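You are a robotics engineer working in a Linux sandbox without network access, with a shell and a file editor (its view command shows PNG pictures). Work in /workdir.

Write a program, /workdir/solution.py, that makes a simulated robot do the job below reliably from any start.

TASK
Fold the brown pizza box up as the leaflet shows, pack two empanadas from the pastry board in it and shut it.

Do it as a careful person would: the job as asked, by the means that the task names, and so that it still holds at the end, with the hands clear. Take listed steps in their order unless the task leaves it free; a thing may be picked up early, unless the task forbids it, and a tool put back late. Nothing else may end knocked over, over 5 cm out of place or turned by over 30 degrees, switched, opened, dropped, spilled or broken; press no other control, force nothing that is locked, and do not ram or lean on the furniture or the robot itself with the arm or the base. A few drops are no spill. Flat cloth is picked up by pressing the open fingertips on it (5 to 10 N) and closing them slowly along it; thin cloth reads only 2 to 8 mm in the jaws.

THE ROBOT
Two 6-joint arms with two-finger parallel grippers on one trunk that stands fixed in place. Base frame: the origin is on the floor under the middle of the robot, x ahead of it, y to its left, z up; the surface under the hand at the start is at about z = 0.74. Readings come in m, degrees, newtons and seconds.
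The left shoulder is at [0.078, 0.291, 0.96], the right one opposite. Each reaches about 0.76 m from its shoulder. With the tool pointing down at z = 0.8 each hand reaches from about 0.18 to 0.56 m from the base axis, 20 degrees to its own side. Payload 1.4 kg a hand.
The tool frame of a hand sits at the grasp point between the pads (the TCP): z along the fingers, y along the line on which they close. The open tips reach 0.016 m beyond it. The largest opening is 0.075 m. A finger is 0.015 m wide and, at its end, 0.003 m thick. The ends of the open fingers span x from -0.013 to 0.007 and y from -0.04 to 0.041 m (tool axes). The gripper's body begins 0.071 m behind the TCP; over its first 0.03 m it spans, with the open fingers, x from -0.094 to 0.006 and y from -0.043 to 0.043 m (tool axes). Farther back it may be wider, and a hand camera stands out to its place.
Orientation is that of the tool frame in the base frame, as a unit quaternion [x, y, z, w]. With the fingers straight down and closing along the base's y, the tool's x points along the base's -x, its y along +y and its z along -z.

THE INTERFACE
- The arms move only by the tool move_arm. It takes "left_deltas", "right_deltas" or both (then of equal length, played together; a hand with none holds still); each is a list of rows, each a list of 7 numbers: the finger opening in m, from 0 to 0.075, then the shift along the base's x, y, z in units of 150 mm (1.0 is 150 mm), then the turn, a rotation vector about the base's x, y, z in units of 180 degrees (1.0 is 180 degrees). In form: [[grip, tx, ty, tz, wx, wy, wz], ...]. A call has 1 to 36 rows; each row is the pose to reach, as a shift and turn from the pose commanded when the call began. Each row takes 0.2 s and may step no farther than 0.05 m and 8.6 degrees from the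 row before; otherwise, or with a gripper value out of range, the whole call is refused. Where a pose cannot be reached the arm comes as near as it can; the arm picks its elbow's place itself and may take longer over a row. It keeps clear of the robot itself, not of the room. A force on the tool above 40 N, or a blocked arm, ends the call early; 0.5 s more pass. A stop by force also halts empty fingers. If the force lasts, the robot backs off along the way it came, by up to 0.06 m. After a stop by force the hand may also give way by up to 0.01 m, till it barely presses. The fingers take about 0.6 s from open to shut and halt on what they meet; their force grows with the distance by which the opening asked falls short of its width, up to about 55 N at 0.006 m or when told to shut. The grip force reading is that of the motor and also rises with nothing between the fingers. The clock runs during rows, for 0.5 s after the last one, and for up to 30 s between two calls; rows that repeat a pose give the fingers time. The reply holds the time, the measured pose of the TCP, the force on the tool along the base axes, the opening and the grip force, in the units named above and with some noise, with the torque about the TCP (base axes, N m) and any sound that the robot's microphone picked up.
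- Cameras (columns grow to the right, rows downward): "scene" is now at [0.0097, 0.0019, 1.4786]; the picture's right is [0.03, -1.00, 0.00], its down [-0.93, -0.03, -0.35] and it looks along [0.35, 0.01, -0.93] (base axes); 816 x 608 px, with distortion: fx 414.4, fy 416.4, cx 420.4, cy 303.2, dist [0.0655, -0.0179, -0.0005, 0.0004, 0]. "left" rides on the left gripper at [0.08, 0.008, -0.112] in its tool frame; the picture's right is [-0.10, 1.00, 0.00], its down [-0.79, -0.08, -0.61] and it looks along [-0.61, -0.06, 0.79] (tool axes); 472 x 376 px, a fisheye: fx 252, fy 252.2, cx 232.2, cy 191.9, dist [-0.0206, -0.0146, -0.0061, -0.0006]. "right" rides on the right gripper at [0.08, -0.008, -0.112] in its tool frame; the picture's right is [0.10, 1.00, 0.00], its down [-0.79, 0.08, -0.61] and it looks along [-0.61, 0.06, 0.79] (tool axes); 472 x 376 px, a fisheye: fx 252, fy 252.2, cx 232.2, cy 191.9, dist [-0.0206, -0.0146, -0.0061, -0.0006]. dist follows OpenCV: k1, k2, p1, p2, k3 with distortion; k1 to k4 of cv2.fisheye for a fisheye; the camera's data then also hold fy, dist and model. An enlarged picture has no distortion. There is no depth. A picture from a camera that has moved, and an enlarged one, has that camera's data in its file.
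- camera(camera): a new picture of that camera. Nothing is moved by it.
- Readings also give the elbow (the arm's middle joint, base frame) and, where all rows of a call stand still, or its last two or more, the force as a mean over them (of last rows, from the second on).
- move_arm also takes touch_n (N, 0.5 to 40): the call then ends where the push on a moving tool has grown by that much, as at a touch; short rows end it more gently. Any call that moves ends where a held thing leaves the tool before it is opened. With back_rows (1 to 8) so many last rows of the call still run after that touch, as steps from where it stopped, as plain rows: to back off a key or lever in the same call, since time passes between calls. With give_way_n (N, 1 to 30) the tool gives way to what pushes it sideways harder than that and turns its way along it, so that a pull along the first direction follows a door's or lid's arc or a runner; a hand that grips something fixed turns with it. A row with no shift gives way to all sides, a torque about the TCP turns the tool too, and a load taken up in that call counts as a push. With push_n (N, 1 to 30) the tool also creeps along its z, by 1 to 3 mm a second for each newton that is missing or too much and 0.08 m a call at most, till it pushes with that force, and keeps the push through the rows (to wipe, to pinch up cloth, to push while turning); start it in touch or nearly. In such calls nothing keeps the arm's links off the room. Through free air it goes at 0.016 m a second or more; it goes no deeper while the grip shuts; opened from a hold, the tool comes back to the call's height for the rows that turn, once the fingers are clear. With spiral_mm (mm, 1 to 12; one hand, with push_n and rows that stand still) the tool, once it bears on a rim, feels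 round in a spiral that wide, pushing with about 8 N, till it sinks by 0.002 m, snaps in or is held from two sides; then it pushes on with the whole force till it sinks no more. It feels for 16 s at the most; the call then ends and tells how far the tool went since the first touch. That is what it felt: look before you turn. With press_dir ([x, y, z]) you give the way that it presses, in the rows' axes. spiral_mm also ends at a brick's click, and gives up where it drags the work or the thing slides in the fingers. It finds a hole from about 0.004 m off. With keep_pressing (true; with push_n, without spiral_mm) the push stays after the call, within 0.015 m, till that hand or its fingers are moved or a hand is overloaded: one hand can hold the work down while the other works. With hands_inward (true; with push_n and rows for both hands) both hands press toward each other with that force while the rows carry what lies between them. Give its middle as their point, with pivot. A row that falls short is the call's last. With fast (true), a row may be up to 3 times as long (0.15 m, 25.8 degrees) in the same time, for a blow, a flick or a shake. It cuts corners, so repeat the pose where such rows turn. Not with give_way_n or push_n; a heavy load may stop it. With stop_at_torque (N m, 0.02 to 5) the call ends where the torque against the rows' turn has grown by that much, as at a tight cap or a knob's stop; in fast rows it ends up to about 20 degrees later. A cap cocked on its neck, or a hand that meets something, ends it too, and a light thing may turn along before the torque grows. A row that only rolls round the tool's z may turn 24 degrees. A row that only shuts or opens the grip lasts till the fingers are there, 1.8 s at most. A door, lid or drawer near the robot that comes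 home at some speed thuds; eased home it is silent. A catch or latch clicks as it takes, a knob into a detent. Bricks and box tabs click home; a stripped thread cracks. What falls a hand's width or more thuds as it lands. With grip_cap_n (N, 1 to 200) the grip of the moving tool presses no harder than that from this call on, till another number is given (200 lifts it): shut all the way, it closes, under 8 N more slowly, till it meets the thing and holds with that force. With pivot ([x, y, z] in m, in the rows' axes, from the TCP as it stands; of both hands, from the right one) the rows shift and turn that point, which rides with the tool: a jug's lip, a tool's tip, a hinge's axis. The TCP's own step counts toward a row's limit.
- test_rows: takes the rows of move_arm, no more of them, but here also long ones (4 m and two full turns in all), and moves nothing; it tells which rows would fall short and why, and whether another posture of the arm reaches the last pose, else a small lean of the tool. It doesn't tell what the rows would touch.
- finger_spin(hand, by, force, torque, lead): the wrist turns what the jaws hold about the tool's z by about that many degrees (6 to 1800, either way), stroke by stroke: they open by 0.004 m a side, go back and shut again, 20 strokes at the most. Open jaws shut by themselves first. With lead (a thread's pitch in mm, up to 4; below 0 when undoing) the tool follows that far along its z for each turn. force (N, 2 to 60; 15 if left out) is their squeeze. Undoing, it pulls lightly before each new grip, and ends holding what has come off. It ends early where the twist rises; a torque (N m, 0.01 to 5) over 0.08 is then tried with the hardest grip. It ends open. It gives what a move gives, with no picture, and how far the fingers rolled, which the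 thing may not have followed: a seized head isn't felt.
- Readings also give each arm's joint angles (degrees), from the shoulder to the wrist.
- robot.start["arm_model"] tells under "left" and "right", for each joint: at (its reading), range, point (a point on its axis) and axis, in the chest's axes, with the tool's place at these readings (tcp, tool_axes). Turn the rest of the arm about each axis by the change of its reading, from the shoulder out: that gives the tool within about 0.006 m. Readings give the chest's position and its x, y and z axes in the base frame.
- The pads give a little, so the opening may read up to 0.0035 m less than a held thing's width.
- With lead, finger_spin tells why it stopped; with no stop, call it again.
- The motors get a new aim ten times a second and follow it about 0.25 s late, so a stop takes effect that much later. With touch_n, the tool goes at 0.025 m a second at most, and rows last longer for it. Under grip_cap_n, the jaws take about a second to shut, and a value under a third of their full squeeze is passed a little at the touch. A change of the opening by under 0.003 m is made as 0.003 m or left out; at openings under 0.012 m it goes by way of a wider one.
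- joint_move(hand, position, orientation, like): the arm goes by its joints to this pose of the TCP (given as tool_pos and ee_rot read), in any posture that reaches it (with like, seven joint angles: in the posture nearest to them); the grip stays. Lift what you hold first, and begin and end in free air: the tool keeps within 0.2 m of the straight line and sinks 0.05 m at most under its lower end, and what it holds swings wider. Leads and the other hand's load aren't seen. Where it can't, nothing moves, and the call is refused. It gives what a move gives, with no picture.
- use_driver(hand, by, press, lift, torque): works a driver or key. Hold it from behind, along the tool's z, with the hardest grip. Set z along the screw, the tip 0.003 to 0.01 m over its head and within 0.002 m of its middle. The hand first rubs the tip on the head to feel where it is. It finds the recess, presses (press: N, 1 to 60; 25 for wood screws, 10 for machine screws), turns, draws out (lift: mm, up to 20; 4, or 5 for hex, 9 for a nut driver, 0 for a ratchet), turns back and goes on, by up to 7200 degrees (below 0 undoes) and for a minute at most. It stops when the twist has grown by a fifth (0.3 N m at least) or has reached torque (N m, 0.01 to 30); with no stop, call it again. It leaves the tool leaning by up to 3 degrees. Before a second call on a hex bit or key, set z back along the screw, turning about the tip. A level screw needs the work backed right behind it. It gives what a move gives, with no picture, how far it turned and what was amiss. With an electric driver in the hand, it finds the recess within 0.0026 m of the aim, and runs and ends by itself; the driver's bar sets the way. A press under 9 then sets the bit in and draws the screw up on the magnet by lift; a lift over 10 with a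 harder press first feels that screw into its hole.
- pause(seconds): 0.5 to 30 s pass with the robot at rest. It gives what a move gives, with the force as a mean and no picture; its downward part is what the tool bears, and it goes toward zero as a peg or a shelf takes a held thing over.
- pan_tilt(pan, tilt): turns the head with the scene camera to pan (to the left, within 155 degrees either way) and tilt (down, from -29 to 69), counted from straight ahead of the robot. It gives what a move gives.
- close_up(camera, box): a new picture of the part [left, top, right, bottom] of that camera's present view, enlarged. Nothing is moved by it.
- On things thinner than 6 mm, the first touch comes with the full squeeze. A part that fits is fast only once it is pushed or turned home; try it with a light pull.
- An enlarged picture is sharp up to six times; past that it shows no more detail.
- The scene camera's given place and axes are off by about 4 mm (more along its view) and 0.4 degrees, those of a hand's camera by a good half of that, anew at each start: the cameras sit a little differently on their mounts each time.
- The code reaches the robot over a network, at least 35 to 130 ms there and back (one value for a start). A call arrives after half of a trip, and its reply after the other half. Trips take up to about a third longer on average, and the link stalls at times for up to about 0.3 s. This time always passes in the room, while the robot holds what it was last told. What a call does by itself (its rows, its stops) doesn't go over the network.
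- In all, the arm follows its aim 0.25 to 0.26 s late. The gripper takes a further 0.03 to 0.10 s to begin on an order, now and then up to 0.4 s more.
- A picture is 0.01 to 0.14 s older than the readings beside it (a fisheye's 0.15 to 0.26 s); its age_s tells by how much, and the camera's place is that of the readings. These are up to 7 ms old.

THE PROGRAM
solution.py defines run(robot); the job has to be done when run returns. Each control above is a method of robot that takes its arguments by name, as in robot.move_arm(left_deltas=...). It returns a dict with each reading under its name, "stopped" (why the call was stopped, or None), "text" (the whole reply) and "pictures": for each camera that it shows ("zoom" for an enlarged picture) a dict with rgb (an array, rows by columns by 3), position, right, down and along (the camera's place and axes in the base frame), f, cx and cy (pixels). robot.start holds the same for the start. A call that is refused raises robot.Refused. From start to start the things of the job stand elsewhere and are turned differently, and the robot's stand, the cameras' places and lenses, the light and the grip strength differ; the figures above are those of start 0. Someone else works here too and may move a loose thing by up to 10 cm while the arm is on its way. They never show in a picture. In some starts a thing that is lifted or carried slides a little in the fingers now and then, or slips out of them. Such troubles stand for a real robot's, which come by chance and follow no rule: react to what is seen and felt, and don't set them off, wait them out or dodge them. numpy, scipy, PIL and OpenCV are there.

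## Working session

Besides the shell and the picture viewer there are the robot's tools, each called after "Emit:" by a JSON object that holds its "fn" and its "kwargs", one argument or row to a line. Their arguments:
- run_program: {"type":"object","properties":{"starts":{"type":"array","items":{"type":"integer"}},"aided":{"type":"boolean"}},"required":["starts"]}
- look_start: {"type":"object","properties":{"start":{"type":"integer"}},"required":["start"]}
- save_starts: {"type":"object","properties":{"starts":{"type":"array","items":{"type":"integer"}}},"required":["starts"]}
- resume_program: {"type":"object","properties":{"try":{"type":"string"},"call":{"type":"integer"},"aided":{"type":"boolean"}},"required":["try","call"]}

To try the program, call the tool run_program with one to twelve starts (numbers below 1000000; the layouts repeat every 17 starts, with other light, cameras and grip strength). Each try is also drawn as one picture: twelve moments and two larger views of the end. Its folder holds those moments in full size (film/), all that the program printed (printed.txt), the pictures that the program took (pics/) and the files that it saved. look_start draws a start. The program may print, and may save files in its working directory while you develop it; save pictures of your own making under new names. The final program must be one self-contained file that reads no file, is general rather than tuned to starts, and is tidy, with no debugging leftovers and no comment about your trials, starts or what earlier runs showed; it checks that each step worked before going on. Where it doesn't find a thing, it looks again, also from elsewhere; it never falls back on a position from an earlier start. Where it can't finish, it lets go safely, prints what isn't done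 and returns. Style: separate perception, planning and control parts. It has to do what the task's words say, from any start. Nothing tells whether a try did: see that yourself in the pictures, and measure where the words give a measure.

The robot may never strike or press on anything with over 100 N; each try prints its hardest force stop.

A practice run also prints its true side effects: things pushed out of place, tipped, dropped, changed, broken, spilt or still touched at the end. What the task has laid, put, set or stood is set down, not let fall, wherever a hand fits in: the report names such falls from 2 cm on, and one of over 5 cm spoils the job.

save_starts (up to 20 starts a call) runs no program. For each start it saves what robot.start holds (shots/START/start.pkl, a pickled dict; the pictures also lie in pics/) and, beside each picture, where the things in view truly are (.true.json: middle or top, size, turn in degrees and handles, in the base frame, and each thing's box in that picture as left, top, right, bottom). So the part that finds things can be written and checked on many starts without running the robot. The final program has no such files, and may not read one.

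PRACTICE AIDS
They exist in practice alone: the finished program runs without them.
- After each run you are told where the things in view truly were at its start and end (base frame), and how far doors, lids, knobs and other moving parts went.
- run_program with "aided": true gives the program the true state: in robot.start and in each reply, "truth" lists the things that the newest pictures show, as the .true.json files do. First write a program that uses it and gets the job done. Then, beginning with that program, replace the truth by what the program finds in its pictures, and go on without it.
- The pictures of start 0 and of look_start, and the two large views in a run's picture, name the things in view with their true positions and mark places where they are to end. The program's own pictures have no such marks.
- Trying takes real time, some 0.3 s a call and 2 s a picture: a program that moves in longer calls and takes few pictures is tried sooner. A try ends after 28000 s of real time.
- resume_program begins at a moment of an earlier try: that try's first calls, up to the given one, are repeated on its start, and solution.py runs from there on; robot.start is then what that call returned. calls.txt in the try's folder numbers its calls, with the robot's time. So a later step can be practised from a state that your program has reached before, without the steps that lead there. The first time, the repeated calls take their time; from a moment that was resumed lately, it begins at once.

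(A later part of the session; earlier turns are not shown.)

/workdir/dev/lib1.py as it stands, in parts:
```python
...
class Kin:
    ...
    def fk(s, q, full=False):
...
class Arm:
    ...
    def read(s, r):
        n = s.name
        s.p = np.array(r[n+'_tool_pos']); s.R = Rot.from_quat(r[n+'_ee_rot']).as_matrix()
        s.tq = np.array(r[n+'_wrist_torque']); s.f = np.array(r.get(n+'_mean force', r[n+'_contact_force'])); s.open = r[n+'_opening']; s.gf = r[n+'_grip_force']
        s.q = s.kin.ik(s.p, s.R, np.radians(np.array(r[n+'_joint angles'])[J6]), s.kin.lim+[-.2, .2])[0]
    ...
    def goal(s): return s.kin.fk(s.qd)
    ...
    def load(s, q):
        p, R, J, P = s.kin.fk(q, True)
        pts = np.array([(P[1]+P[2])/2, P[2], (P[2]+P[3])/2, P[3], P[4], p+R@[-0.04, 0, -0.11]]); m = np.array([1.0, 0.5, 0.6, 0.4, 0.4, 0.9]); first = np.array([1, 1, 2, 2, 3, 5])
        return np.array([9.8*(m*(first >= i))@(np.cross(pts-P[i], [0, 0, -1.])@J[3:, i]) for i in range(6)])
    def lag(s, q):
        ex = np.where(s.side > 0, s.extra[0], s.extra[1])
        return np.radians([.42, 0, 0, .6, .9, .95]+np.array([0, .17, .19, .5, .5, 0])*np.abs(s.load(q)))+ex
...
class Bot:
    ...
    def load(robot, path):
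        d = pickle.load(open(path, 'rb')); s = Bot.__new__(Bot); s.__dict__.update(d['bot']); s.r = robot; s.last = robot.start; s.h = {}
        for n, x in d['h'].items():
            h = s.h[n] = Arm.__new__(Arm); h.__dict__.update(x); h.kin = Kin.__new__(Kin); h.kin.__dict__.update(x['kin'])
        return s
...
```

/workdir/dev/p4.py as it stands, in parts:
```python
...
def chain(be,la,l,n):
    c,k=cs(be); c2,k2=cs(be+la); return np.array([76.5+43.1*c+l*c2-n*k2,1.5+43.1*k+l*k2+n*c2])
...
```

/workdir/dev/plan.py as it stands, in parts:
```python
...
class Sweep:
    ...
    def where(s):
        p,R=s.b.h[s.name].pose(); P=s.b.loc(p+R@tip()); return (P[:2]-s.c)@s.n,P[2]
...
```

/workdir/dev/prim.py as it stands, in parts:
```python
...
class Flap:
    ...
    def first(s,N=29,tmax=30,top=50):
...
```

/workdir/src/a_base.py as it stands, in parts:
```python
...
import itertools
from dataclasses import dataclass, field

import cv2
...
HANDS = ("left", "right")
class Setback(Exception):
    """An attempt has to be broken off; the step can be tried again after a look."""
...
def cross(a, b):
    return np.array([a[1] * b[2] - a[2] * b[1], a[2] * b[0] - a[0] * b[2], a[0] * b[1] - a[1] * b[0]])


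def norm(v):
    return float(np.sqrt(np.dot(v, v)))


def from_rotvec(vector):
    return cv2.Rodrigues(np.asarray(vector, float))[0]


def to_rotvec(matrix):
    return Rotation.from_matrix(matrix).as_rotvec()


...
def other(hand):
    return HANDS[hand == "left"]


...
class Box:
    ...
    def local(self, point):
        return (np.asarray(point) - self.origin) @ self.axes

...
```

```bash
cd /workdir/runs; for r in 067; do echo "#$r"; grep -v "^CHECK" $r*/log.txt | cut -c1-150 | head -75; done; echo; grep -v "^CHECK" 069*/log.txt | cut -c1-170;  grep -v "^CHECK" 070*/log.txt | cut -c1-150
```

```text
#067
267 sync [394. 130. 740.] -8.0 LBE=87.0 LLW=26.3 LS=89.5 LF=26.7 RBE=86.8 RLW=5.1 |[0 0 2]-8,0
274 down A-32,-0.8 B44,-1.9 o75/1 =26 bx0
275 shut A-25,-3.5 B38,-0.5 o62/10 =35 bx0
276  83 t25 g49 A-39,0.3 B1,17.4 o44/0 =87 bx0
277 off A-32,74.7 B43,74.9 o75/0 =42 bx3
278 sync [391. 130. 740.] -7.0 LBE=87.0 LLW=41.7 LS=89.5 LF=26.7 RBE=86.8 RLW=5.1 RS=89.0 |[0 0 2]-7,0
279 sync [391. 130. 740.] -7.0 LBE=87.0 LLW=41.7 LS=89.5 LF=26.7 RBE=86.8 RLW=5.1 RS=89.0 |[0 0 2]-7,0
282 sync [391. 130. 740.] -7.0 LBE=87.0 LLW=41.7 LS=89.5 LF=26.7 RBE=86.8 RLW=5.1 RS=89.0 |[0 0 2]-7,0
287 down A-43,-3.3 B30,-9.0 o74/0 =5 bx0
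288 shut A-31,-0.2 B32,-1.2 o63/5 =9 bx1
289  50 t25 g58 A-30,-1.8 B12,17.2 o46/2 =52 bx-2
290 rel A-22,9.1 B52,20.8 o75/0 =25 bx-5
292 sync [386. 127. 740.] -6.0 LBE=87.0 LLW=41.6 LF=26.7 RBE=86.7 RLW=24.6 RS=89.0 |[0 0 2]-6,0
299 down A-36,-0.1 B39,-2.2 o75/0 =25 bx0
300 shut A-35,0.7 B28,1.1 o63/9 =30 bx0
301  80 t25 g50 A-34,-1.6 B6,15.9 o44/0 =77 bx0
302 off A-32,74.8 B42,74.8 o74/0 =36 bx0
303 sync [386. 126. 740.] -6.0 LBE=86.9 LLW=41.6 LS=89.5 LF=26.7 RBE=86.7 RLW=36.2 RS=89.0 |[0 0 2]-6,0
310 down A-40,0.0 B35,-2.2 o74/0 =36 bx0
311 shut A-41,0.6 B18,0.4 o60/4 =52 bx0
312  96 t22 g42 A-41,-1.6 B-7,11.2 o37/0 =111 bx0
313 off A-35,73.6 B40,72.9 o75/0 =55 bx0
314 sync [386. 126. 740.] -6.0 LBE=86.9 LLW=41.6 LS=89.5 LF=26.7 RBE=86.7 RLW=55.3 RS=89.0 |[0 0 2]-6,0
315 sync [386. 126. 740.] -6.0 LBE=86.9 LLW=41.6 LS=89.5 LF=26.7 RBE=86.7 RLW=55.3 RS=89.0 |[0 0 2]-6,0
320 down A-35,0.6 B39,-0.9 o74/0 =27 bx0
321 shut A-34,1.5 B34,3.1 o67/8 =33 bx1
322  94 t25 g48 A-40,0.2 B0,17.9 o44/0 =95 bx0
323  176 t5 g18 A-37,0.5 B-21,2.3 o17/0 =172 bx0
324 ease A-23,22.3 B11,25.4 o34/0 =90 bx-9
325 off A-23,75.6 B10,78.6 o34/0 =90 bx-9
326 sync [385. 117. 740.] -5.0 LBE=86.9 LLW=41.6 LF=90.5 RBE=86.7 RLW=55.3 RS=89.0 |[0 0 2]-5,0
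choose 68 ((-1, 90), (0, -15, 180, 0, -35)) 2
332 down 224,16 F1.1,-4.2 o44/0 =0.0 0.0 90.4 41.6 55.3 bx0,0,0
333 in 222,13 F1.1,-3.5 o14/3 =0.0 -0.0 90.4 45.2 55.3 bx0,0,0
334 shut 221,18 F1.9,-7.2 o9/7 =-0.0 -0.0 90.4 59.4 55.3 bx0,0,0
335 up34 188,90 F-1.6,5.0 o4/7 =26.1 4.1 90.4 79.9 55.3 bx0,0,1
336 up70 109,136 F-1.2,2.4 o5/9 =61.5 5.4 90.4 73.6 55.3 bx0,0,0
337 up96 51,137 F-2.7,-0.3 o5/9 =82.9 5.9 90.4 70.9 55.3 bx0,0,0
STOP stopped in row 10 (left hand): the held thing left the tool; the commanded pose is now the measured one []
339 back 160,116 F0.0,-0.0 o0/36 =31.7 0.1 90.4 43.2 55.3 bx0,-1,0
340 open 162,114 F-0.3,0.6 o44/0 =31.7 0.1 90.4 43.2 55.3 bx0,-1,0
341 off 163,192 F-0.6,1.6 o44/0 =31.7 0.1 90.4 43.2 55.3 bx0,-1,0
344 sync [384. 116. 740.] -5.0 BW=31.6 FW=89.3 IW=91.3 LBE=87.6 LFE=89.5 LLW=43.2 LS=89.5 LF=90.4 RBE=87.4 RS=89.0 WT=87.8 |[0 0 1]-5,0
346 down -73,16 F0.1,1.3 o34/0 =89.3 87.8 91.3 90 89 90 -1
347 shut -74,14 F-0.1,2.2 o9/24 =89.6 87.9 92.8 90 89 90 -1
348 tow -72,15 F-0.0,1.9 o9/23 =89.4 87.8 92.8 90 89 90 -1
349 open -75,74 F-0.2,2.2 o34/0 =89.3 86.6 92.4 90 89 90 -1
350 sync [385.  84. 740.] 5.0 BW=30.9 FW=89.3 IW=92.4 LBE=87.5 LFE=89.5 LLW=43.1 LS=89.5 LF=90.4 RBE=87.3 RS=89.0 WT=86.6 |[0 0 1]5,0
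360 grip 0.044 3.7
361 lifted 0.044 3.5
[([0.411, -0.135, 0.829], 129.0, 0), ([0.333, -0.188, 0.769], 117.0, 0)]
368 set 0.0528 0.0
[(array([32.6,  5.3, 18. ]), 94.0, 0), (array([ -74.4, -266.8,   29. ]), 117.0, 0)]
378 grip 0.0448 3.3
379 lifted 0.0448 3.3
[([0.417, 0.092, 0.758], 94.0, 0), ([0.332, -0.188, 0.828], 117.0, 0)]
386 set 0.0536 0.0
[(array([32.6,  5.3, 18. ]), 94.0, 0), (array([-34.1,  -0.2,  18. ]), 94.0, 0)]
391 sync [385.  84. 740.] 5.0 BW=30.7 LBE=87.5 LFE=89.5 LLW=43.1 LF=90.4 RBE=87.3 RLW=55.2 WT=86.6 |[0 0 1]5,0
choose 49 ((260, 4, 10), (270, -12, -10)) 2
393 stop r[ 54 -80  34]e[-1  1 -2]F[0.5 0.  0.6] =31 -0 90 43 -1 bx1,3,6
395 behind l[ 55 253  73]e[ 0 -1  1]F[ 0.  -0.1 -0.1] =31 -0 90 -1 55 bx1,3,6
396 up l[ 54  78 160]e[-1 -1 -1]F[-0.2 -0.4  0.9] =87 8 90 -1 55 bx1,3,6
397 over l[ 50  19 140]e[-5  0 -6]F[ 0.5  0.4 -0.2] =91 34 90 -1 55 bx1,3,6
398 leave r[ -62 -139   87]e[-2  1 -3]F[ 0.1 -1.2  1.9] =91 34 90 -1 55 bx1,3,6
399 side r[-124   27  139]e[-4  2 -1]F[-0.5 -0.6  0.4] =91 34 90 43 55 bx2,3,6
400 near l[ 55  17 142]e[ 0 -2 -5]F[ 0.1  0.4 -0.5] r[-103   12  119]e[-3 -1 -5]F[-0.4 -0.4  1.6] =91 34 90 43 55 bx4,2,5
401 in l[ 32  20 140]e[-24   1  -6]F[-0.2  0.4  0.9] r[-65  14 125]e[13  5  4]F[ 1.3 -1.3  0.6] =91 30 90 44 55 bx7,-30,-2
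402 la45 l[ 31  -4 127]e[-24   0  -2]F[-0.2 -0.4 -0.3] r[-63  -1 106]e[16  7  4]F[ 0.4 -1.2  1. ] =91 40 90 43 55 bx10,-42,-2
403 la60 l[ 30 -24 106]e[-25   0   0]F[-0.1 -0.6 -1.4] r[-62  -7  85]e[16 12  6]F[ 0.4 -1.4  0.6] =91 54 90 39 40 bx12,-45,-2
404 la69 l[ 30 -34  92]e[-25  -2   2]F[-0.3 -0.4 -2. ] r[-62  -8  74]e[17 15 11]F[ 0.8 -1.3 -0.9] =91 62 90 24 25 bx13,-46,-2
405 free l[ 46 -35  87]e[-9 -4 -2]F[ 1.  -0.2 -0.7] r[-97 -18  91]e[ 0  2 -1]F[-1.1 -0.4  0.6] =91 64 90 23 23 bx31,-59,-4
406 out r[-124 -111  116]e[-2 -1 -4]F[-0.9 -0.3  2.2] =91 64 90 23 23 bx31,-59,-4
408 let l[ 58 -23 164]e[ 4  0 -1]F[-0.8  0.   0.3] =70 44 90 33 40 bx31,-59,-4
409 sync [421.  28. 740.] -4.0 BW=69.8 FW=89.3 IW=92.5 LBE=87.7 LLW=33.0 LS=88.8 lid=43.5 LF=90.4 RBE=87.7 RLW=40.2 RS=88.8 WT=86.5 |[0 0 1]-4,0

401 in l[ 31  18 146]e[-8 -3 -1]F[-6.5  0.5 -1.3] r[-76  12 119]e[2 5 0]F[ 6.4 -1.2  0.8] =91 33 90 82 98 bx3,2,7
402 la45 l[ 28  -4 129]e[-11  -1  -1]F[-6.1 -0.4 -1.4] r[-77  -4 102]e[1 5 2]F[ 6.8 -0.6 -0.1] =91 46 90 85 98 bx3,2,7
403 la60 l[ 24 -21 109]e[-15   1   3]F[-3.3 -1.1 -3. ] r[-81 -16  76]e[-2  3 -4]F[ 4.3 -0.7  1.8] =91 63 90 87 87 bx3,5,9
404 la69 l[ 25 -27  98]e[-13   4   8]F[-0.5 -2.1 -5.1] r[-82 -20  63]e[-3  3 -2]F[ 2.1 -0.7  0.7] =91 71 90 87 87 bx5,6,10
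405 free l[ 33 -34  85]e[-7 -2 -4]F[ 0.9  0.  -0.2] r[-99 -16  91]e[-2  4 -1]F[-0.6 -0.5  0.4] =91 71 90 87 87 bx1,4,9
406 out r[-125 -111  117]e[-3 -1 -3]F[-0.6 -0.5  1.7] =91 71 90 87 87 bx1,4,9
408 let l[ 43 -25 166]e[ 2 -2  0]F[-0.3  0.3  0. ] =91 71 90 87 87 bx1,4,9
409 sync [386.  88. 740.] 9.0 BW=90.6 FW=89.3 IW=92.5 LFE=89.5 LLW=87.0 lid=71.4 LF=90.4 RBE=90.0 RLW=86.8 RS=89.0 WT=86.5 |[0 0 1]9,0
411 land -37,77 F-1.0,-3.3 o0/42 =90.6 74.9 90.4 87.1 86.9 bx0,0,0
413 near -83,53 F-0.5,0.9 o0/16 =89.3 86.5 92.5 89 89 90 -1
415 nudge -73,56 F2.9,-0.7 o0/16 =89.3 86.5 92.5 89 89 90 -1
416 lid -38,76 F-1.8,-5.5 o0/42 =90.4 75.1 90.3 87.1 86.8 bx0,0,0
417 nudge -71,55 F5.3,-1.2 o0/15 =90.6 86.5 92.5 89 89 90 -1
418 lid -38,76 F-2.3,-5.5 o0/42 =90.0 75.5 92.0 87.1 86.8 bx0,0,0
419 nudge -70,55 F6.5,-1.4 o0/16 =90.6 86.5 92.5 89 89 90 -1
420 lid -37,76 F-2.6,-5.5 o0/42 =89.7 75.8 92.9 87.1 86.8 bx0,0,0
421 al8 -37,76 F-2.0,-8.8 o0/43 =89.5 76.0 93.1 87.1 86.8 bx0,0,0
422 away -152,76 F-0.3,0.8 o0/16 =89.3 86.6 92.5 89 89 90 -1
423 al3 -37,75 F-3.3,-11.4 o0/42 =89.4 76.2 91.1 87.0 86.8 bx0,0,0
424 al1 -38,75 F-3.5,-13.4 o0/43 =89.4 76.2 91.0 87.0 86.8 bx0,0,0
425 al0 -37,74 F-3.7,-16.0 o0/42 =89.4 76.3 90.8 87.0 86.8 bx0,0,0
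426 off -13,123 F-0.3,-0.9 o0/43 =89.3 76.3 90.6 87.0 86.8 bx0,0,0
428 sync [386.  88. 740.] 9.0 BW=89.3 FW=89.3 IW=92.5 LFE=89.5 LLW=87.0 LS=89.3 lid=76.3 LF=90.6 RLW=86.8 RS=88.9 WT=86.6 |[0 0 1]9,0
411 land 35,57 F-1.9,-5.4 o0/42 =90.6 74.9 90.4 87.1 86.8 bx0,0,0
412 land 35,56 F-2.8,-9.0 o0/43 =90.6 74.9 90.4 87.1 86.8 bx0,0,0
413 ease 35,57 F-2.2,-3.1 o0/42 =90.6 74.9 90.4 87.1 86.8 bx0,0,0
415 near -83,54 F-0.5,0.9 o0/16 =89.3 86.5 92.5 -1 89 90 -1
417 nudge -73,56 F2.7,-0.4 o0/15 =89.3 86.5 92.5 -1 89 90 -1
418 lid 35,57 F-2.1,-3.1 o0/42 =90.6 74.9 91.9 87.1 86.8 bx0,0,0
419 nudge -63,57 F1.9,0.9 o0/16 =89.3 86.5 92.5 -1 89 90 -1
420 lid 34,57 F-2.9,-3.1 o0/43 =90.6 75.2 119.3 87.1 86.8 bx0,0,0
421 nudge -59,58 F2.4,1.0 o0/16 =89.3 86.5 92.5 -1 89 90 -1
422 lid 34,57 F-3.5,-3.0 o0/42 =90.6 75.3 130.2 87.0 86.8 bx0,0,0
423 al8 34,57 F-4.0,-8.3 o0/42 =90.6 75.4 130.5 87.0 86.8 bx0,0,0
424 al8 34,54 F-4.2,-11.0 o0/42 =90.6 77.5 134.4 87.1 86.9 bx0,0,0
425 away -151,76 F-0.6,0.9 o0/15 =89.3 86.5 92.5 89 89 -1 -1
426 al3 34,45 F-1.8,-8.3 o0/43 =90.6 90.9 90.4 87.4 87.3 bx0,0,0
427 al0 34,43 F-1.4,-12.9 o0/42 =90.6 92.1 90.4 87.4 87.4 bx0,0,0
428 al0 35,43 F-1.4,-18.7 o0/43 =90.6 92.1 90.3 87.4 87.4 bx0,0,0
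429 off 32,117 F-0.2,1.6 o0/42 =90.6 92.1 90.3 87.4 87.4 bx0,0,0
434 sync [386.  88. 740.] 9.0 BW=90.6 FW=89.3 IW=92.5 LBE=90.1 LFE=89.5 lid=92.1 RBE=90.0 WT=86.5 |[0 0 1]9,0
```

```bash
cd /workdir; cat > src/c_kinematics.py <<'E'


# ---------------------------------------------------------------------------------------
# The arms' kinematics and shape
# ---------------------------------------------------------------------------------------

class Chain:
    """The six joints of an arm: swing, shoulder, elbow, wrist pitch, wrist yaw and roll."""

    def __init__(self, start, hand):
        model, used = start["arm_model"][hand], [0, 1, 3, 4, 5, 6]
        chest = np.array(start["chest position"])
        points, axes = 1000 * (np.array(model["point"])[used] + chest), np.array(model["axis"])[used]
        tcp, tool = 1000 * (np.array(model["tcp"]) + chest), np.array(model["tool_axes"]).T
        wrist = points[4] + axes[4] * ((points[5] - points[4]) @ axes[4])
        self.base = np.r_[points[0, :2], points[1, 2]]
        self.lengths = np.linalg.norm(np.diff([self.base, *points[1:4], wrist], axis=0), axis=1).tolist()
        self.wrist = (wrist - tcp) @ tool
        q = self.joints(tcp, tool)
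        signs = np.sign((self.linkage(q).joint_axes * axes).sum(1))
        travel = np.radians(np.array(model["range"]) - np.array(model["at"])[:, None])[used]
        self.limits = np.sort(q[:, None] + signs[:, None] * travel, axis=1)
        self.limits[2, 0] = np.radians(15)      # a straighter elbow is too near its dead point

    def joints(self, tcp, axes):
        """The joint angles for this pose of the tool; beyond reach, those of the stretched arm."""
        offset, upper, fore, drop = self.lengths
        wrist = tcp + axes @ self.wrist - self.base
        swing = atan2(wrist[1], wrist[0])
        out, across = np.array([[cos(swing), sin(swing), 0], [-sin(swing), cos(swing), 0]])
        x, z = axes[:, 0], axes[:, 2]
        pitch = atan2(z @ out, z[2]) % (2 * np.pi)
        far, high = wrist @ out - offset - drop * sin(pitch), wrist[2] - drop * cos(pitch)
        elbow = acos(max(-1, min(1, (far ** 2 + high ** 2 - upper ** 2 - fore ** 2) / (2 * upper * fore))))
        shoulder = atan2(far, high) - atan2(fore * sin(elbow), upper + fore * cos(elbow))
        yaw_axis = sin(pitch) * Z - cos(pitch) * out
        yaw, roll = asin(max(-1, min(1, z @ across))), atan2(x @ cross(z, yaw_axis), -(x @ yaw_axis))
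        return np.array([swing, shoulder, elbow, pitch - shoulder - elbow, yaw, roll])

    def linkage(self, q):
        out, across = np.array([[cos(q[0]), sin(q[0]), 0], [-sin(q[0]), cos(q[0]), 0]])
        points = [self.base]
        for length, pitch in zip(self.lengths, (np.pi / 2, q[1], q[1] + q[2], q[1] + q[2] + q[3])):
            along = sin(pitch) * out + cos(pitch) * Z
            points.append(points[-1] + length * along)
        yaw_axis, z = cross(along, across), along * cos(q[4]) + across * sin(q[4])
        x = cross(z, yaw_axis) * sin(q[5]) - yaw_axis * cos(q[5])
        axes = np.array([x, cross(z, x), z]).T
        return Linkage(points[-1] - axes @ self.wrist, axes, np.array(points + points[-1:]),
                       np.array([Z, across, across, across, yaw_axis, -z]))


@dataclass
class Linkage:
    tcp: np.ndarray
    axes: np.ndarray
    joint_points: np.ndarray
    joint_axes: np.ndarray

    def torques(self, wrench):
        """At the joints, for a force and a torque that the tool exerts at its TCP."""
        return (self.joint_axes * (np.cross(self.tcp - self.joint_points, wrench[:3]) + wrench[3:])).sum(1)

    def loads(self):
        """About what the arm's own weight puts on each joint, in N m."""
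        _, shoulder, elbow, pitch, wrist, _ = self.joint_points
        places = np.array([(shoulder + elbow) / 2, elbow, (elbow + pitch) / 2, pitch,
                           wrist + 39.5 * self.joint_axes[4], self.tcp + self.axes @ (-40, 0, -110)])
        masses, last_joint = np.array([1.0, 0.5, 0.6, 0.4, 0.4, 0.9]), np.array([1, 1, 2, 2, 3, 5])
        levers = (np.cross(places[None] - self.joint_points[:, None], -Z) * self.joint_axes[:, None]).sum(2)
        return 0.0098 * (levers * masses * (last_joint >= np.arange(6)[:, None])).sum(1)


def _shell(*spans):
    grid = np.stack(np.meshgrid(*(np.linspace(a, b, int(np.ceil((b - a) / 12)) + 1) for a, b in spans)), -1)
    outer = np.ones(grid.shape[:3], bool)
    outer[1:-1, 1:-1, 1:-1] = False
    return grid[outer]


def _finger():
    depths, backs, thicknesses = np.array([(0, 1, 2), (12, -7, 3.5), (24, -16, 5), (36, -27, 8),
                                           (48, -40, 13), (60, -55, 18), (72, -72, 22), (84, -90, 22)]).T
    points = []
    for depth in (*range(0, 48, 4), 48, 60, 72, 84):
        back, thickness = np.interp(depth, depths, backs), np.interp(depth, depths, thicknesses)
        for x in np.linspace(back, 6, 2 + int((6 - back) / (5 if depth < 48 else 12))):
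            points += [(x, 0, TIP[2] - depth), (x, thickness, TIP[2] - depth)]
    return np.array(points)


# In the tool's axes: the end of the shut fingers, one finger, and the rest of the hand.
TIP = np.array([3.5, 0, 16.0])
FINGER = _finger()
PALM = _shell((-94, 6), (-43, 43), (-101, -71))
HOUSING = np.vstack([PALM, _shell((55, 103), (-28, 28), (-140, -98)), _shell((0, 55), (-20, 20), (-140, -115)),
                     [(-44 + 42 * cos(a), 42 * sin(a), z) for a in np.arange(0, 6.28, 0.35)
                      for z in range(-190, -104, 12)]])
WIDEST, LINK_RADIUS = 75.0, 40.0
SHELF_FRONT, SHELF_LEVELS = 177.0, (870.0, 955.0)       # the trunk's shelf, with a margin


class Shape:
    """Points on an arm in one posture."""

    def __init__(self, linkage, opening):
        self.linkage = linkage
        finger = FINGER + (0, max(opening, 0) / 2, 0)
        self.local = np.vstack([finger, finger * (1, -1, 1), HOUSING])
        self.hand = self.local @ linkage.axes.T + linkage.tcp

    @cached_property
    def links(self):
        ends = self.linkage.joint_points[1:5]
        return np.vstack([np.linspace(a, b, n) for a, b, n in zip(ends, ends[1:], (9, 9, 4))])

    @cached_property
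    def tree(self):
        return cKDTree(self.hand)

    @property
    def above_tips(self):
        return self.hand[self.local[:, 2] < TIP[2] - 14]

    @property
    def shelf_gap(self):
        level = (self.hand[:, 2] > SHELF_LEVELS[0]) & (self.hand[:, 2] < SHELF_LEVELS[1])
        return self.hand[level, 0].min(initial=np.inf) - SHELF_FRONT

    def gap(self, other):
        return min(self.tree.query(other.hand, distance_upper_bound=40)[0].min(),
                   self.tree.query(other.links)[0].min() - LINK_RADIUS,
                   other.tree.query(self.links)[0].min() - LINK_RADIUS,
                   np.linalg.norm(self.links[:, None] - other.links, axis=2).min() - 2 * LINK_RADIUS)

    def solids(self):
        """Convex pieces that cover the arm: fingers and palm first."""
        cuts = np.cumsum([len(FINGER), len(FINGER), len(PALM)])
        cube = 1.2 * LINK_RADIUS * np.array(list(itertools.product((-1, 1), repeat=3)))
        return np.split(self.hand, cuts) + [np.vstack([a + cube, b + cube])
                                            for a, b in zip(self.links, self.links[1:])]
E
python3 - <<'E'
import re
s=open('/workdir/src/a_base.py').read()
s=s.replace("from dataclasses import dataclass, field\n","from dataclasses import dataclass, field, replace\nfrom functools import cached_property\nfrom math import acos, asin, atan2, cos, sin\n")
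open('/workdir/src/a_base.py','w').write(s)
E
cat > dev/t2.py <<'E'
import pickle,time
for f in ('a_base','b_perception','c_kinematics'): exec(open(f'/workdir/src/{f}.py').read())
np.set_printoptions(precision=2,suppress=True,linewidth=170)
G={}; exec(open('/workdir/dev/lib1.py').read(),G)
rng=np.random.default_rng(0)
for st in (0,7,13):
    s=pickle.load(open(f'/workdir/shots/{st}/start.pkl','rb'))
    for h in HANDS:
        c=Chain(s,h); k=G['Kin'](s,h); a=G['Arm'](h,s); errs=[]
        for i in range(200):
            q=k.at+rng.normal(0,0.4,6)*[1,1,.5,.5,1,1]; p,R,J,_=k.fk(q,True); qq=c.joints(p*1000,R); L=c.linkage(qq)
            W=rng.normal(0,1,6); errs.append([norm(L.tcp-p*1000),norm(to_rotvec(L.axes@R.T)),np.abs(np.abs(L.torques(W*[1,1,1,1e3,1e3,1e3])/1e3)-np.abs(J.T@W)).max(),np.abs(np.abs(L.loads())-np.abs(a.load(q))).max()])
        print(st,h,np.array(c.lengths),c.wrist,np.degrees(c.limits).round().T.tolist(),np.max(errs,0))
t=time.time()
for i in range(1000): qq=c.joints(p*1000,R)
t1=time.time()
for i in range(1000): S=Shape(c.linkage(qq),30)
t2=time.time(); S2=Shape(Chain(s,'left').linkage(qq*[-1,1,1,1,1,1]),0)
for i in range(100): S.gap(S2)
print(t1-t,t2-t1,(time.time()-t2)*10,len(S.hand))
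E
python3 dev/t2.py
```

```text
0 left [ 20.  264.  252.3  74.1] [ -44.     0.  -166.3] [[-173.0, -88.0, 15.0, -74.0, -88.0, -118.0], [148.0, 118.0, 161.0, 102.0, 88.0, 118.0]] [0. 0. 0. 0.]
0 right [ 20.  264.  252.3  74. ] [ -44.1   -0.  -166.3] [[-148.0, -88.0, 15.0, -74.0, -88.0, -118.0], [173.0, 118.0, 161.0, 102.0, 88.0, 118.0]] [0. 0. 0. 0.]
7 left [ 20.  264.  252.2  73.9] [ -44.     0.  -166.3] [[-173.0, -88.0, 15.0, -74.0, -88.0, -118.0], [148.0, 118.0, 161.0, 102.0, 88.0, 118.0]] [0.  0.  0.2 4.3]
7 right [ 20.  264.  252.2  73.9] [ -44.1   -0.  -166.3] [[-148.0, -88.0, 15.0, -74.0, -88.0, -118.0], [173.0, 118.0, 161.0, 102.0, 88.0, 118.0]] [0.  0.  0.3 4.2]
13 left [ 20.  264.  252.2  73.9] [ -44.     0.  -166.4] [[-173.0, -88.0, 15.0, -74.0, -88.0, -118.0], [148.0, 118.0, 161.0, 102.0, 88.0, 118.0]] [0. 0. 0. 0.]
13 right [ 20.  264.  252.2  74.1] [ -44.     0.  -166.3] [[-148.0, -88.0, 15.0, -74.0, -88.0, -118.0], [173.0, 118.0, 161.0, 102.0, 88.0, 118.0]] [0. 0. 0. 0.]
0.013687610626220703 0.03996849060058594 0.15758275985717773 1006
```

```bash
cd /workdir; cat >> dev/t2.py <<'E'
s=pickle.load(open(f'/workdir/shots/7/start.pkl','rb')); h='left'; c=Chain(s,h); k=G['Kin'](s,h); a=G['Arm'](h,s)
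for i in range(3000):
    q=k.at+rng.normal(0,0.4,6)*[1,1,.5,.5,1,1]; p,R,J,_=k.fk(q,True); qq=c.joints(p*1000,R); L=c.linkage(qq)
    if np.abs(np.abs(L.loads())-np.abs(a.load(q))).max()>0.1: print(np.degrees(q),np.degrees(qq))
E
python3 dev/t2.py | tail -4
```

```text
[-51.  -47.3  71.6 101.9  81.6 -27.7] [-129.   -16.5   62.9  187.4    8.5  152.3]
[-59.2 -56.4  95.6  92.5  89.2 -33.9] [-120.7  -30.5   85.   173.8    0.9  146. ]
[-71.8 -38.1  65.   75.   53.3 -29.5] [-107.9  -18.5   54.9  221.7   37.   150.4]
[-25.4 -45.1  82.1  91.9  63.8 -59.8] [-154.5  -27.9   70.8  188.3   26.3  120.1]
```

```bash
cd /workdir; cat > src/d_control.py <<'E'


# ---------------------------------------------------------------------------------------
# Control: soft arms that follow aims
# ---------------------------------------------------------------------------------------

SHUT = -1.0         # as an opening: squeeze
NO_WRENCH = np.zeros(6)
NO_CAP = 200


@dataclass
class Aim:
    """A pose for a hand, the force and torque it is to exert there, and the rows it may take."""

    tcp: np.ndarray
    axes: np.ndarray
    opening: float = 0.0
    wrench: np.ndarray = field(default_factory=NO_WRENCH.copy)
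    rows: int = 0           # 0: as many as the distance needs
    box: Box = None         # the box's state at that moment, where it differs from the stroke's start


def easing(rows):
    """Shares of a way, one for each row, that end gently."""
    return np.r_[np.arange(1, rows), rows - np.array([0.45, 0.12, 0])] / rows


class Arm:
    """Knows where a hand really is, and commands beyond an aim by what the joints will lag.

    `goal` is the wanted (joint angles, opening, wrench); `sense` is the way each joint last turned.
    """

    STIFFNESS = 1000.0 * np.array([80, 80, 80, 10, 10, 10])     # N mm for each radian
    FRICTION = np.radians([0.42, 0, 0, 0.6, 0.9, 0.95])
    FRICTION_BY_LOAD = np.radians([0, 0.17, 0.19, 0.5, 0.5, 0])
    SAG = np.radians([0, 0.1, 0.15, 0.1, 0, 0])
    PLAY = np.radians([0.2, 0.05, 0.05, 0.25, 0.25, 0.7])

    def __init__(self, hand, start):
        self.hand = hand
        self.motor_chain = Chain(start, hand)       # as the robot reads itself
        self.chain = copy.copy(self.motor_chain)    # as calibrated
        self.offsets, self.mount = np.zeros(6), np.zeros(6)
        self.sense, self.learned_friction = np.zeros(6), np.zeros((2, 6))
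        self.read(start)
        self.accept_pose(min(self.opening, WIDEST))

    def read(self, reply):
        self.read_tcp = 1000 * np.array(reply[self.hand + "_tool_pos"])
        self.read_axes = Rotation.from_quat(reply[self.hand + "_ee_rot"]).as_matrix()
        self.read_joints = self.motor_chain.joints(self.read_tcp, self.read_axes)
        self.opening = 1000 * reply[self.hand + "_opening"]

    def accept_pose(self, opening):
        """After a stop the robot counts its commands from the pose that it reads."""
        self.commanded = (self.read_tcp, self.read_axes, opening)
        self.goal = (self.joints, opening, NO_WRENCH)

    @property
    def joints(self):
        return self.read_joints + self.offsets - self.PLAY * self.sense

    @property
    def pose(self):
        return self.chain.linkage(self.joints)

    @property
    def aim(self):
        linkage = self.chain.linkage(self.goal[0])
        return Aim(linkage.tcp, linkage.axes, *self.goal[1:])

    @property
    def shape(self):
        return Shape(self.pose, self.opening)

    def allows(self, q, margin):
        room = self.chain.limits + self.offsets[:, None] - q[:, None]
        return max(room[:, 0].max(), -room[:, 1].min()) < -np.radians(margin)

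    def pushing(self, q, wrench):
        """The joint angles to command so that the hand, held back at q, exerts the wrench."""
        return q + self.chain.linkage(q).torques(wrench) / self.STIFFNESS if wrench.any() else q

    def camera_motion(self):
        """The rigid motion from where the robot reads the hand's camera to where it really is."""
        pose = self.pose
        rotation = pose.axes @ from_rotvec(self.mount[3:]) @ self.read_axes.T
        return rotation, pose.tcp + pose.axes @ self.mount[:3] - rotation @ self.read_tcp

    def calibrate(self, sightings, touches):
        """Fits the joints' offsets, the arm's foot and the camera's mount; returns the misfit in mm.

        A sighting is (joint angles, TCP, axes) as the camera tells them; a touch is (joint angles, height).
        """
        spread = np.r_[[0.04] * 6, [2.5] * 3, [0.004] * 3, [5] * 3]

        def misfits(x):
            found = []
            for q, tcp, axes in sightings:
                pose = self.motor_chain.linkage(q + x[:6])
                found += [tcp - pose.tcp - pose.axes @ x[6:9] - x[12:],
                          170 * to_rotvec(axes @ (pose.axes @ from_rotvec(x[9:12])).T)]
            for q, height in touches:
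                pose = self.motor_chain.linkage(q + x[:6])
                found.append([2 * (height - (pose.tcp + pose.axes @ TIP)[2] - x[14])])
            return np.concatenate(found)

        x = least_squares(lambda x: np.r_[misfits(x), 0.7 * x / spread], np.zeros(15), x_scale=spread,
                          loss="soft_l1", f_scale=2).x
        self.goal = (self.goal[0] + x[:6] - self.offsets, *self.goal[1:])
        self.offsets, self.mount, self.chain.base = x[:6], x[6:12], self.motor_chain.base + x[12:]
        note(self.hand, "offsets", np.degrees(x[:6]), "mount", x[6:9], "foot", x[12:], "misfits", misfits(x))
        return np.sqrt(np.mean(misfits(x) ** 2))

    def path(self, aims, speed, spin):
        """Goals for each row along straight lines through the aims."""
        goals, a = [], self.aim
        for b in aims:
            rotation = to_rotvec(b.axes @ a.axes.T)
            length, angle = norm(b.tcp - a.tcp), np.degrees(norm(rotation))
            rows = b.rows or max(1, int(np.ceil(5 * max(length / speed, angle / spin) - 1e-6)))
            gentle = b is aims[-1] and not b.rows and max(length / 8, angle / 1.7) > rows
            for t in easing(rows) if gentle else np.arange(1, rows + 1) / rows:
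                q = self.chain.joints(a.tcp + t * (b.tcp - a.tcp), from_rotvec(t * rotation) @ a.axes)
                if not self.allows(q, 1.5):
                    raise Setback(f"the {self.hand} hand cannot reach")
                opening = b.opening if SHUT in (a.opening, b.opening) else a.opening + t * (b.opening - a.opening)
                goals.append((q, opening, a.wrench + t * (b.wrench - a.wrench)))
            a = b
        return goals

    def command(self, goal):
        """Makes this the goal; returns the (TCP, axes, opening) to ask of the robot for it."""
        q, opening, wrench = goal
        self.sense = np.clip(self.sense + (q - self.goal[0]) / np.radians(0.05), -1, 1)
        self.goal = goal
        friction = (self.FRICTION + self.FRICTION_BY_LOAD * np.abs(self.chain.linkage(q).loads())
                    + np.where(self.sense > 0, *self.learned_friction))
        asked = self.motor_chain.linkage(self.pushing(q, wrench) - self.offsets - self.SAG
                                         + (friction + self.PLAY) * self.sense)
        return asked.tcp, asked.axes, float(np.clip(opening, 0, WIDEST))

    def learn(self):
        """Corrects the friction terms by what the free hand falls short; False if it is on its aim."""
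        pose, aim = self.pose, self.aim
        if norm(pose.tcp - aim.tcp) < 1.2 and norm(to_rotvec(pose.axes @ aim.axes.T)) < 0.012:
            return False
        for j, error in enumerate(self.goal[0] - self.joints):
            least = np.radians((0.08, 0.08, 0.1, 0.15, 0.15, 0.3)[j])
            if abs(error) > least:
                if abs(self.sense[j]) == 1:
                    terms = self.learned_friction[int(self.sense[j] < 0)]
                    terms[j] = np.clip(terms[j] + 0.8 * error * self.sense[j], -0.012, 0.02)
                if error * self.sense[j] > 0 or abs(error) > 2 * least:
                    self.sense[j] = np.sign(error)
        return True


class Bot:
    """Both arms, and the line to the robot."""

    def __init__(self, robot):
        self.robot = robot
        self.arms = {hand: Arm(hand, robot.start) for hand in HANDS}
        self.clicks = 0

    def call(self, name, **arguments):
        reply = getattr(self.robot, name)(**arguments)
        if "left_tool_pos" in reply:
            for arm in self.arms.values():
                arm.read(reply)
        self.clicks += sum(line.count("click") for line in reply["text"].splitlines() if line.startswith("heard"))
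        return reply

    def move(self, aims, speed=150, spin=25, cap=None):
        """Takes each hand through its aims. False if something slipped from the fingers on the way."""
        return self.play({hand: self.arms[hand].path(aims[hand], speed, spin) for hand in aims}, cap)

    def play(self, paths, cap=None):
        before = {hand: (arm.goal, arm.sense) for hand, arm in self.arms.items()}
        commands = self._commands(paths)
        for first in range(0, len(next(iter(commands.values()))), 36):
            batch = {hand: poses[first:first + 36] for hand, poses in commands.items()}
            arguments = {f"{hand}_deltas": self._rows(hand, poses) for hand, poses in batch.items()}
            try:
                reply = self.call("move_arm", **arguments, **({"grip_cap_n": cap} if cap else {}))
            except self.robot.Refused as refusal:
                for hand in paths:
                    arm = self.arms[hand]
                    arm.goal, arm.sense = before[hand] if first == 0 else ((arm.joints, *arm.goal[1:]), arm.sense)
                raise Setback(f"a move was refused: {refusal}") from refusal
            if reply["stopped"] or "short" in reply["text"]:
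                return self._stopped(reply["stopped"] or "a row fell short", paths)
            for hand, poses in batch.items():
                self.arms[hand].commanded = poses[-1]
        return True

    def settle(self, hand, rounds=3):
        arm = self.arms[hand]
        for _ in range(rounds):
            if arm.learn():
                self.play({hand: [arm.goal] * 2})

    def _commands(self, paths):
        """The poses to ask for, as many for each hand, in steps that the robot accepts."""
        commands = {hand: [self.arms[hand].commanded] for hand in paths}
        for row in range(max(map(len, paths.values()))):
            steps = {hand: (commands[hand][-1], self.arms[hand].command(path[min(row, len(path) - 1)]))
                     for hand, path in paths.items()}
            turns = {hand: to_rotvec(b[1] @ a[1].T) for hand, (a, b) in steps.items()}
            parts = 1 + int(max(max(norm(b[0] - a[0]) / 48, np.degrees(norm(turns[hand])) / 8.3)
                                for hand, (a, b) in steps.items()))
            for hand, (a, b) in steps.items():
                commands[hand] += [(a[0] + t * (b[0] - a[0]), from_rotvec(t * turns[hand]) @ a[1], b[2])
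                                   for t in np.arange(1, parts + 1) / parts]
        return {hand: poses[1:] for hand, poses in commands.items()}

    def _rows(self, hand, poses):
        tcp, axes, _ = self.arms[hand].commanded
        return [[opening / 1000, *((p - tcp) / 150).tolist(), *(to_rotvec(r @ axes.T) / np.pi).tolist()]
                for p, r, opening in poses]

    def _stopped(self, reason, paths):
        note("STOP", reason)
        pressing = {hand: [arm.goal] * 3 for hand, arm in self.arms.items()
                    if hand not in paths and arm.goal[2].any()}
        for arm in self.arms.values():
            arm.accept_pose(np.clip(arm.opening, 0, WIDEST))
        if "held thing" not in reason:
            raise Setback(reason)
        if pressing:
            self.play(pressing)
        return False
E
grep -h -A12 "heard" runs/055*/printed.txt runs/055*/calls.txt | head -5; python3 - <<'E'
import pickle
print(pickle.load(open('/workdir/shots/3/start.pkl','rb'))['text'][:1500])
E
grep -h STOP /workdir/runs/0*/log.txt | cut -c1-260 | sort | uniq | head -20; python3 -c "
import json;T=json.load(open('/workdir/shots/16/pics/000_scene.true.json'))['things']
for t in T: print({k:v for k,v in t.items() if k!='box'})" | cut -c1-260
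```

```text
clock: 0.0
left_tool_pos: [0.359, 0.1667, 0.9498]
left_ee_rot: [0.006, 1.0, 0.003, 0.002]
left_contact_force: [-0.8, -0.7, 0.4]
left_wrist_torque: [0.04, -0.02, -0.01]
left_opening: 0.075
left_grip_force: 0.0
left_joint angles: [21.5, 21.3, 0.0, 86.0, 72.6, 90.4, 20.8]
left_elbow: [0.168, 0.257, 1.2061]
right_tool_pos: [0.3215, -0.5264, 0.9523]
right_ee_rot: [0.008, 1.0, -0.004, 0.006]
right_contact_force: [-0.8, -0.3, -0.8]
right_wrist_torque: [-0.01, -0.01, -0.03]
right_opening: 0.075
right_grip_force: 0.1
right_joint angles: [-36.6, 23.4, 0.0, 82.4, 73.3, 90.1, -35.7]
right_elbow: [0.16, -0.3751, 1.2019]
chest position: [0.0002, -0.0002, 0.9599]
chest axes: [[1.0, -0.0004, 0.0], [0.0004, 1.0, 0.0], [0.0, 0.0, 1.0]]
head pan, tilt: [6.0, 60.2]
STOP None ["left hand out of reach, approached as far as the arm can: row 1 (row 1: the arm would meet the robot's body; short by 0.018 m and 7.0 degrees)"]
STOP None ["left hand out of reach, approached as far as the arm can: row 1 (row 1: the arm would meet the robot's body; short by 0.023 m and 1.0 degrees)"]
STOP None ["left hand out of reach, approached as far as the arm can: row 1 (row 1: the arm would meet the robot's body; short by 0.023 m and 4.0 degrees)"]
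STOP None ["left hand out of reach, approached as far as the arm can: row 1 (row 1: the arm would meet the robot's body; short by 0.023 m and 8.0 degrees)"]
STOP None ["left hand out of reach, approached as far as the arm can: row 1 (row 1: the arm would meet the robot's body; short by 0.027 m and 1.0 degrees)"]
STOP None ["left hand out of reach, approached as far as the arm can: row 1 (row 1: the arm would meet the robot's body; short by 0.027 m and 2.0 degrees)"]
STOP None ["left hand out of reach, approached as far as the arm can: row 1 (row 1: the arm would meet the robot's body; short by 0.029 m and 3.0 degrees)"]
STOP None ["left hand out of reach, approached as far as the arm can: row 1 (row 1: the arm would meet the robot's body; short by 0.029 m and 4.0 degrees)"]
STOP None ["left hand out of reach, approached as far as the arm can: row 1 (row 1: the arm would meet the robot's body; short by 0.032 m and 5.0 degrees)"]
STOP None ["left hand out of reach, approached as far as the arm can: row 1 (row 1: the arm would meet the robot's body; short by 0.042 m and 8.0 degrees)"]
STOP None ["left hand out of reach, approached as far as the arm can: row 1 (row 1: the arm would meet the robot's body; short by 0.043 m and 8.0 degrees)"]
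STOP None ["left hand out of reach, approached as far as the arm can: row 1 (row 1: the arm would meet the robot's body; short by 0.045 m and 7.0 degrees)"]
STOP None ["left hand out of reach, approached as far as the arm can: row 1 (row 1: the arm would meet the robot's body; short by 0.047 m and 6.0 degrees)"]
STOP None ["left hand out of reach, approached as far as the arm can: row 4 (row 4: the arm would meet the robot's body; short by 0.013 m and 3.0 degrees)"]
STOP None ["left hand out of reach, approached as far as the arm can: row 6 (row 6: the arm would meet the robot's body; short by 0.006 m and 1.0 degrees)"]
STOP None ['left hand out of reach, approached as far as the arm can: row 1 (row 1: the arm would meet the other arm; short by 0.008 m and 6.0 degrees)']
STOP None ['left hand out of reach, approached as far as the arm can: row 1 (row 1: the arm would meet the other arm; short by 0.014 m and 8.0 degrees)']
STOP None ['left hand out of reach, approached as far as the arm can: row 1 (row 1: the arm would meet the other arm; short by 0.015 m and 8.0 degrees)']
STOP None ['left hand out of reach, approached as far as the arm can: row 1 (row 1: the arm would meet the other arm; short by 0.017 m and 7.0 degrees)']
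STOP None ['left hand out of reach, approached as far as the arm can: row 1 (row 1: the arm would meet the other arm; short by 0.019 m and 7.0 degrees)']
{'name': 'brown pizza box', 'centre': [0.387, 0.152, 0.741], 'size': [0.163, 0.153, 0.003], 'yaw': -6.0, 'tilt': 0, 'foot_top_z': [0.74, 0.743]}
{'name': 'empanada', 'centre': [0.333, -0.188, 0.769], 'size': [0.108, 0.051, 0.029], 'yaw': 117.0, 'tilt': 0, 'foot_top_z': [0.754, 0.783]}
{'name': 'brown pizza box inside', 'top': [0.387, 0.153, 0.743], 'size': [0.136, 0.116], 'yaw': -6.0}
{'name': 'empanada', 'centre': [0.41, -0.136, 0.769], 'size': [0.108, 0.051, 0.03], 'yaw': 129.0, 'tilt': 0, 'foot_top_z': [0.754, 0.784]}
{'name': 'pastry board', 'centre': [0.372, -0.162, 0.747], 'size': [0.135, 0.2, 0.014], 'yaw': 124.0, 'tilt': 0, 'foot_top_z': [0.74, 0.754]}
{'name': 'brown pizza box left side', 'centre': [0.285, 0.163, 0.741], 'moves': 'turns', 'axis': [0.11, 0.99, 0.0], 'pivot': [0.306, 0.16, 0.741], 'now': 0.0, 'shut_open': [90.0, 0.0]}
{'name': 'brown pizza box left front ear', 'centre': [0.274, 0.063, 0.741], 'handles': [[0.281, 0.041, 0.741]], 'moves': 'turns', 'axis': [-0.99, 0.11, 0.0], 'pivot': [0.276, 0.09, 0.741], 'now': -0.0, 'shut_open': [90.0, 0.0]}
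{'name': 'brown pizza box front wall', 'centre': [0.377, 0.054, 0.741], 'moves': 'turns', 'axis': [-0.99, 0.11, 0.0], 'pivot': [0.379, 0.075, 0.741], 'now': -0.0, 'shut_open': [90.0, 0.0]}
{'name': 'brown pizza box wall top', 'centre': [0.374, 0.029, 0.741], 'moves': 'turns', 'axis': [-0.99, 0.11, 0.0], 'pivot': [0.375, 0.033, 0.741], 'now': -0.0, 'shut_open': [90.0, 0.0]}
{'name': 'brown pizza box inner wall', 'centre': [0.372, 0.005, 0.741], 'handles': [[0.37, -0.008, 0.741]], 'moves': 'turns', 'axis': [-0.99, 0.11, 0.0], 'pivot': [0.374, 0.026, 0.741], 'now': 0.0, 'shut_open': [90.0, 0.0]}
{'name': 'brown pizza box left back ear', 'centre': [0.295, 0.26, 0.741], 'handles': [[0.306, 0.277, 0.741]], 'moves': 'turns', 'axis': [0.99, -0.11, 0.0], 'pivot': [0.292, 0.235, 0.741], 'now': 0.0, 'shut_open': [90.0, 0.0]}
{'name': 'brown pizza box back wall', 'centre': [0.398, 0.249, 0.741], 'moves': 'turns', 'axis': [0.99, -0.11, 0.0], 'pivot': [0.395, 0.228, 0.741], 'now': -0.0, 'shut_open': [90.0, 0.0]}
{'name': 'brown pizza box right side', 'centre': [0.49, 0.141, 0.741], 'moves': 'turns', 'axis': [-0.11, -0.99, 0.0], 'pivot': [0.468, 0.143, 0.741], 'now': 0.0, 'shut_open': [90.0, 0.0]}
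{'name': 'brown pizza box right front ear', 'centre': [0.479, 0.041, 0.741], 'handles': [[0.473, 0.02, 0.741]], 'moves': 'turns', 'axis': [-0.99, 0.11, 0.0], 'pivot': [0.483, 0.068, 0.741], 'now': -0.0, 'shut_open': [90.0, 0.0]}
{'name': 'brown pizza box right back ear', 'centre': [0.5, 0.238, 0.741], 'handles': [[0.498, 0.256, 0.741]], 'moves': 'turns', 'axis': [0.99, -0.11, 0.0], 'pivot': [0.498, 0.213, 0.741], 'now': 0.0, 'shut_open': [90.0, 0.0]}
{'name': 'brown pizza box left lid wing', 'centre': [0.315, 0.354, 0.741], 'handles': [[0.306, 0.365, 0.741]], 'moves': 'turns', 'axis': [0.11, 0.99, 0.0], 'pivot': [0.331, 0.35, 0.741], 'now': 0.0, 'shut_open': [90.0, 0.0]}
```

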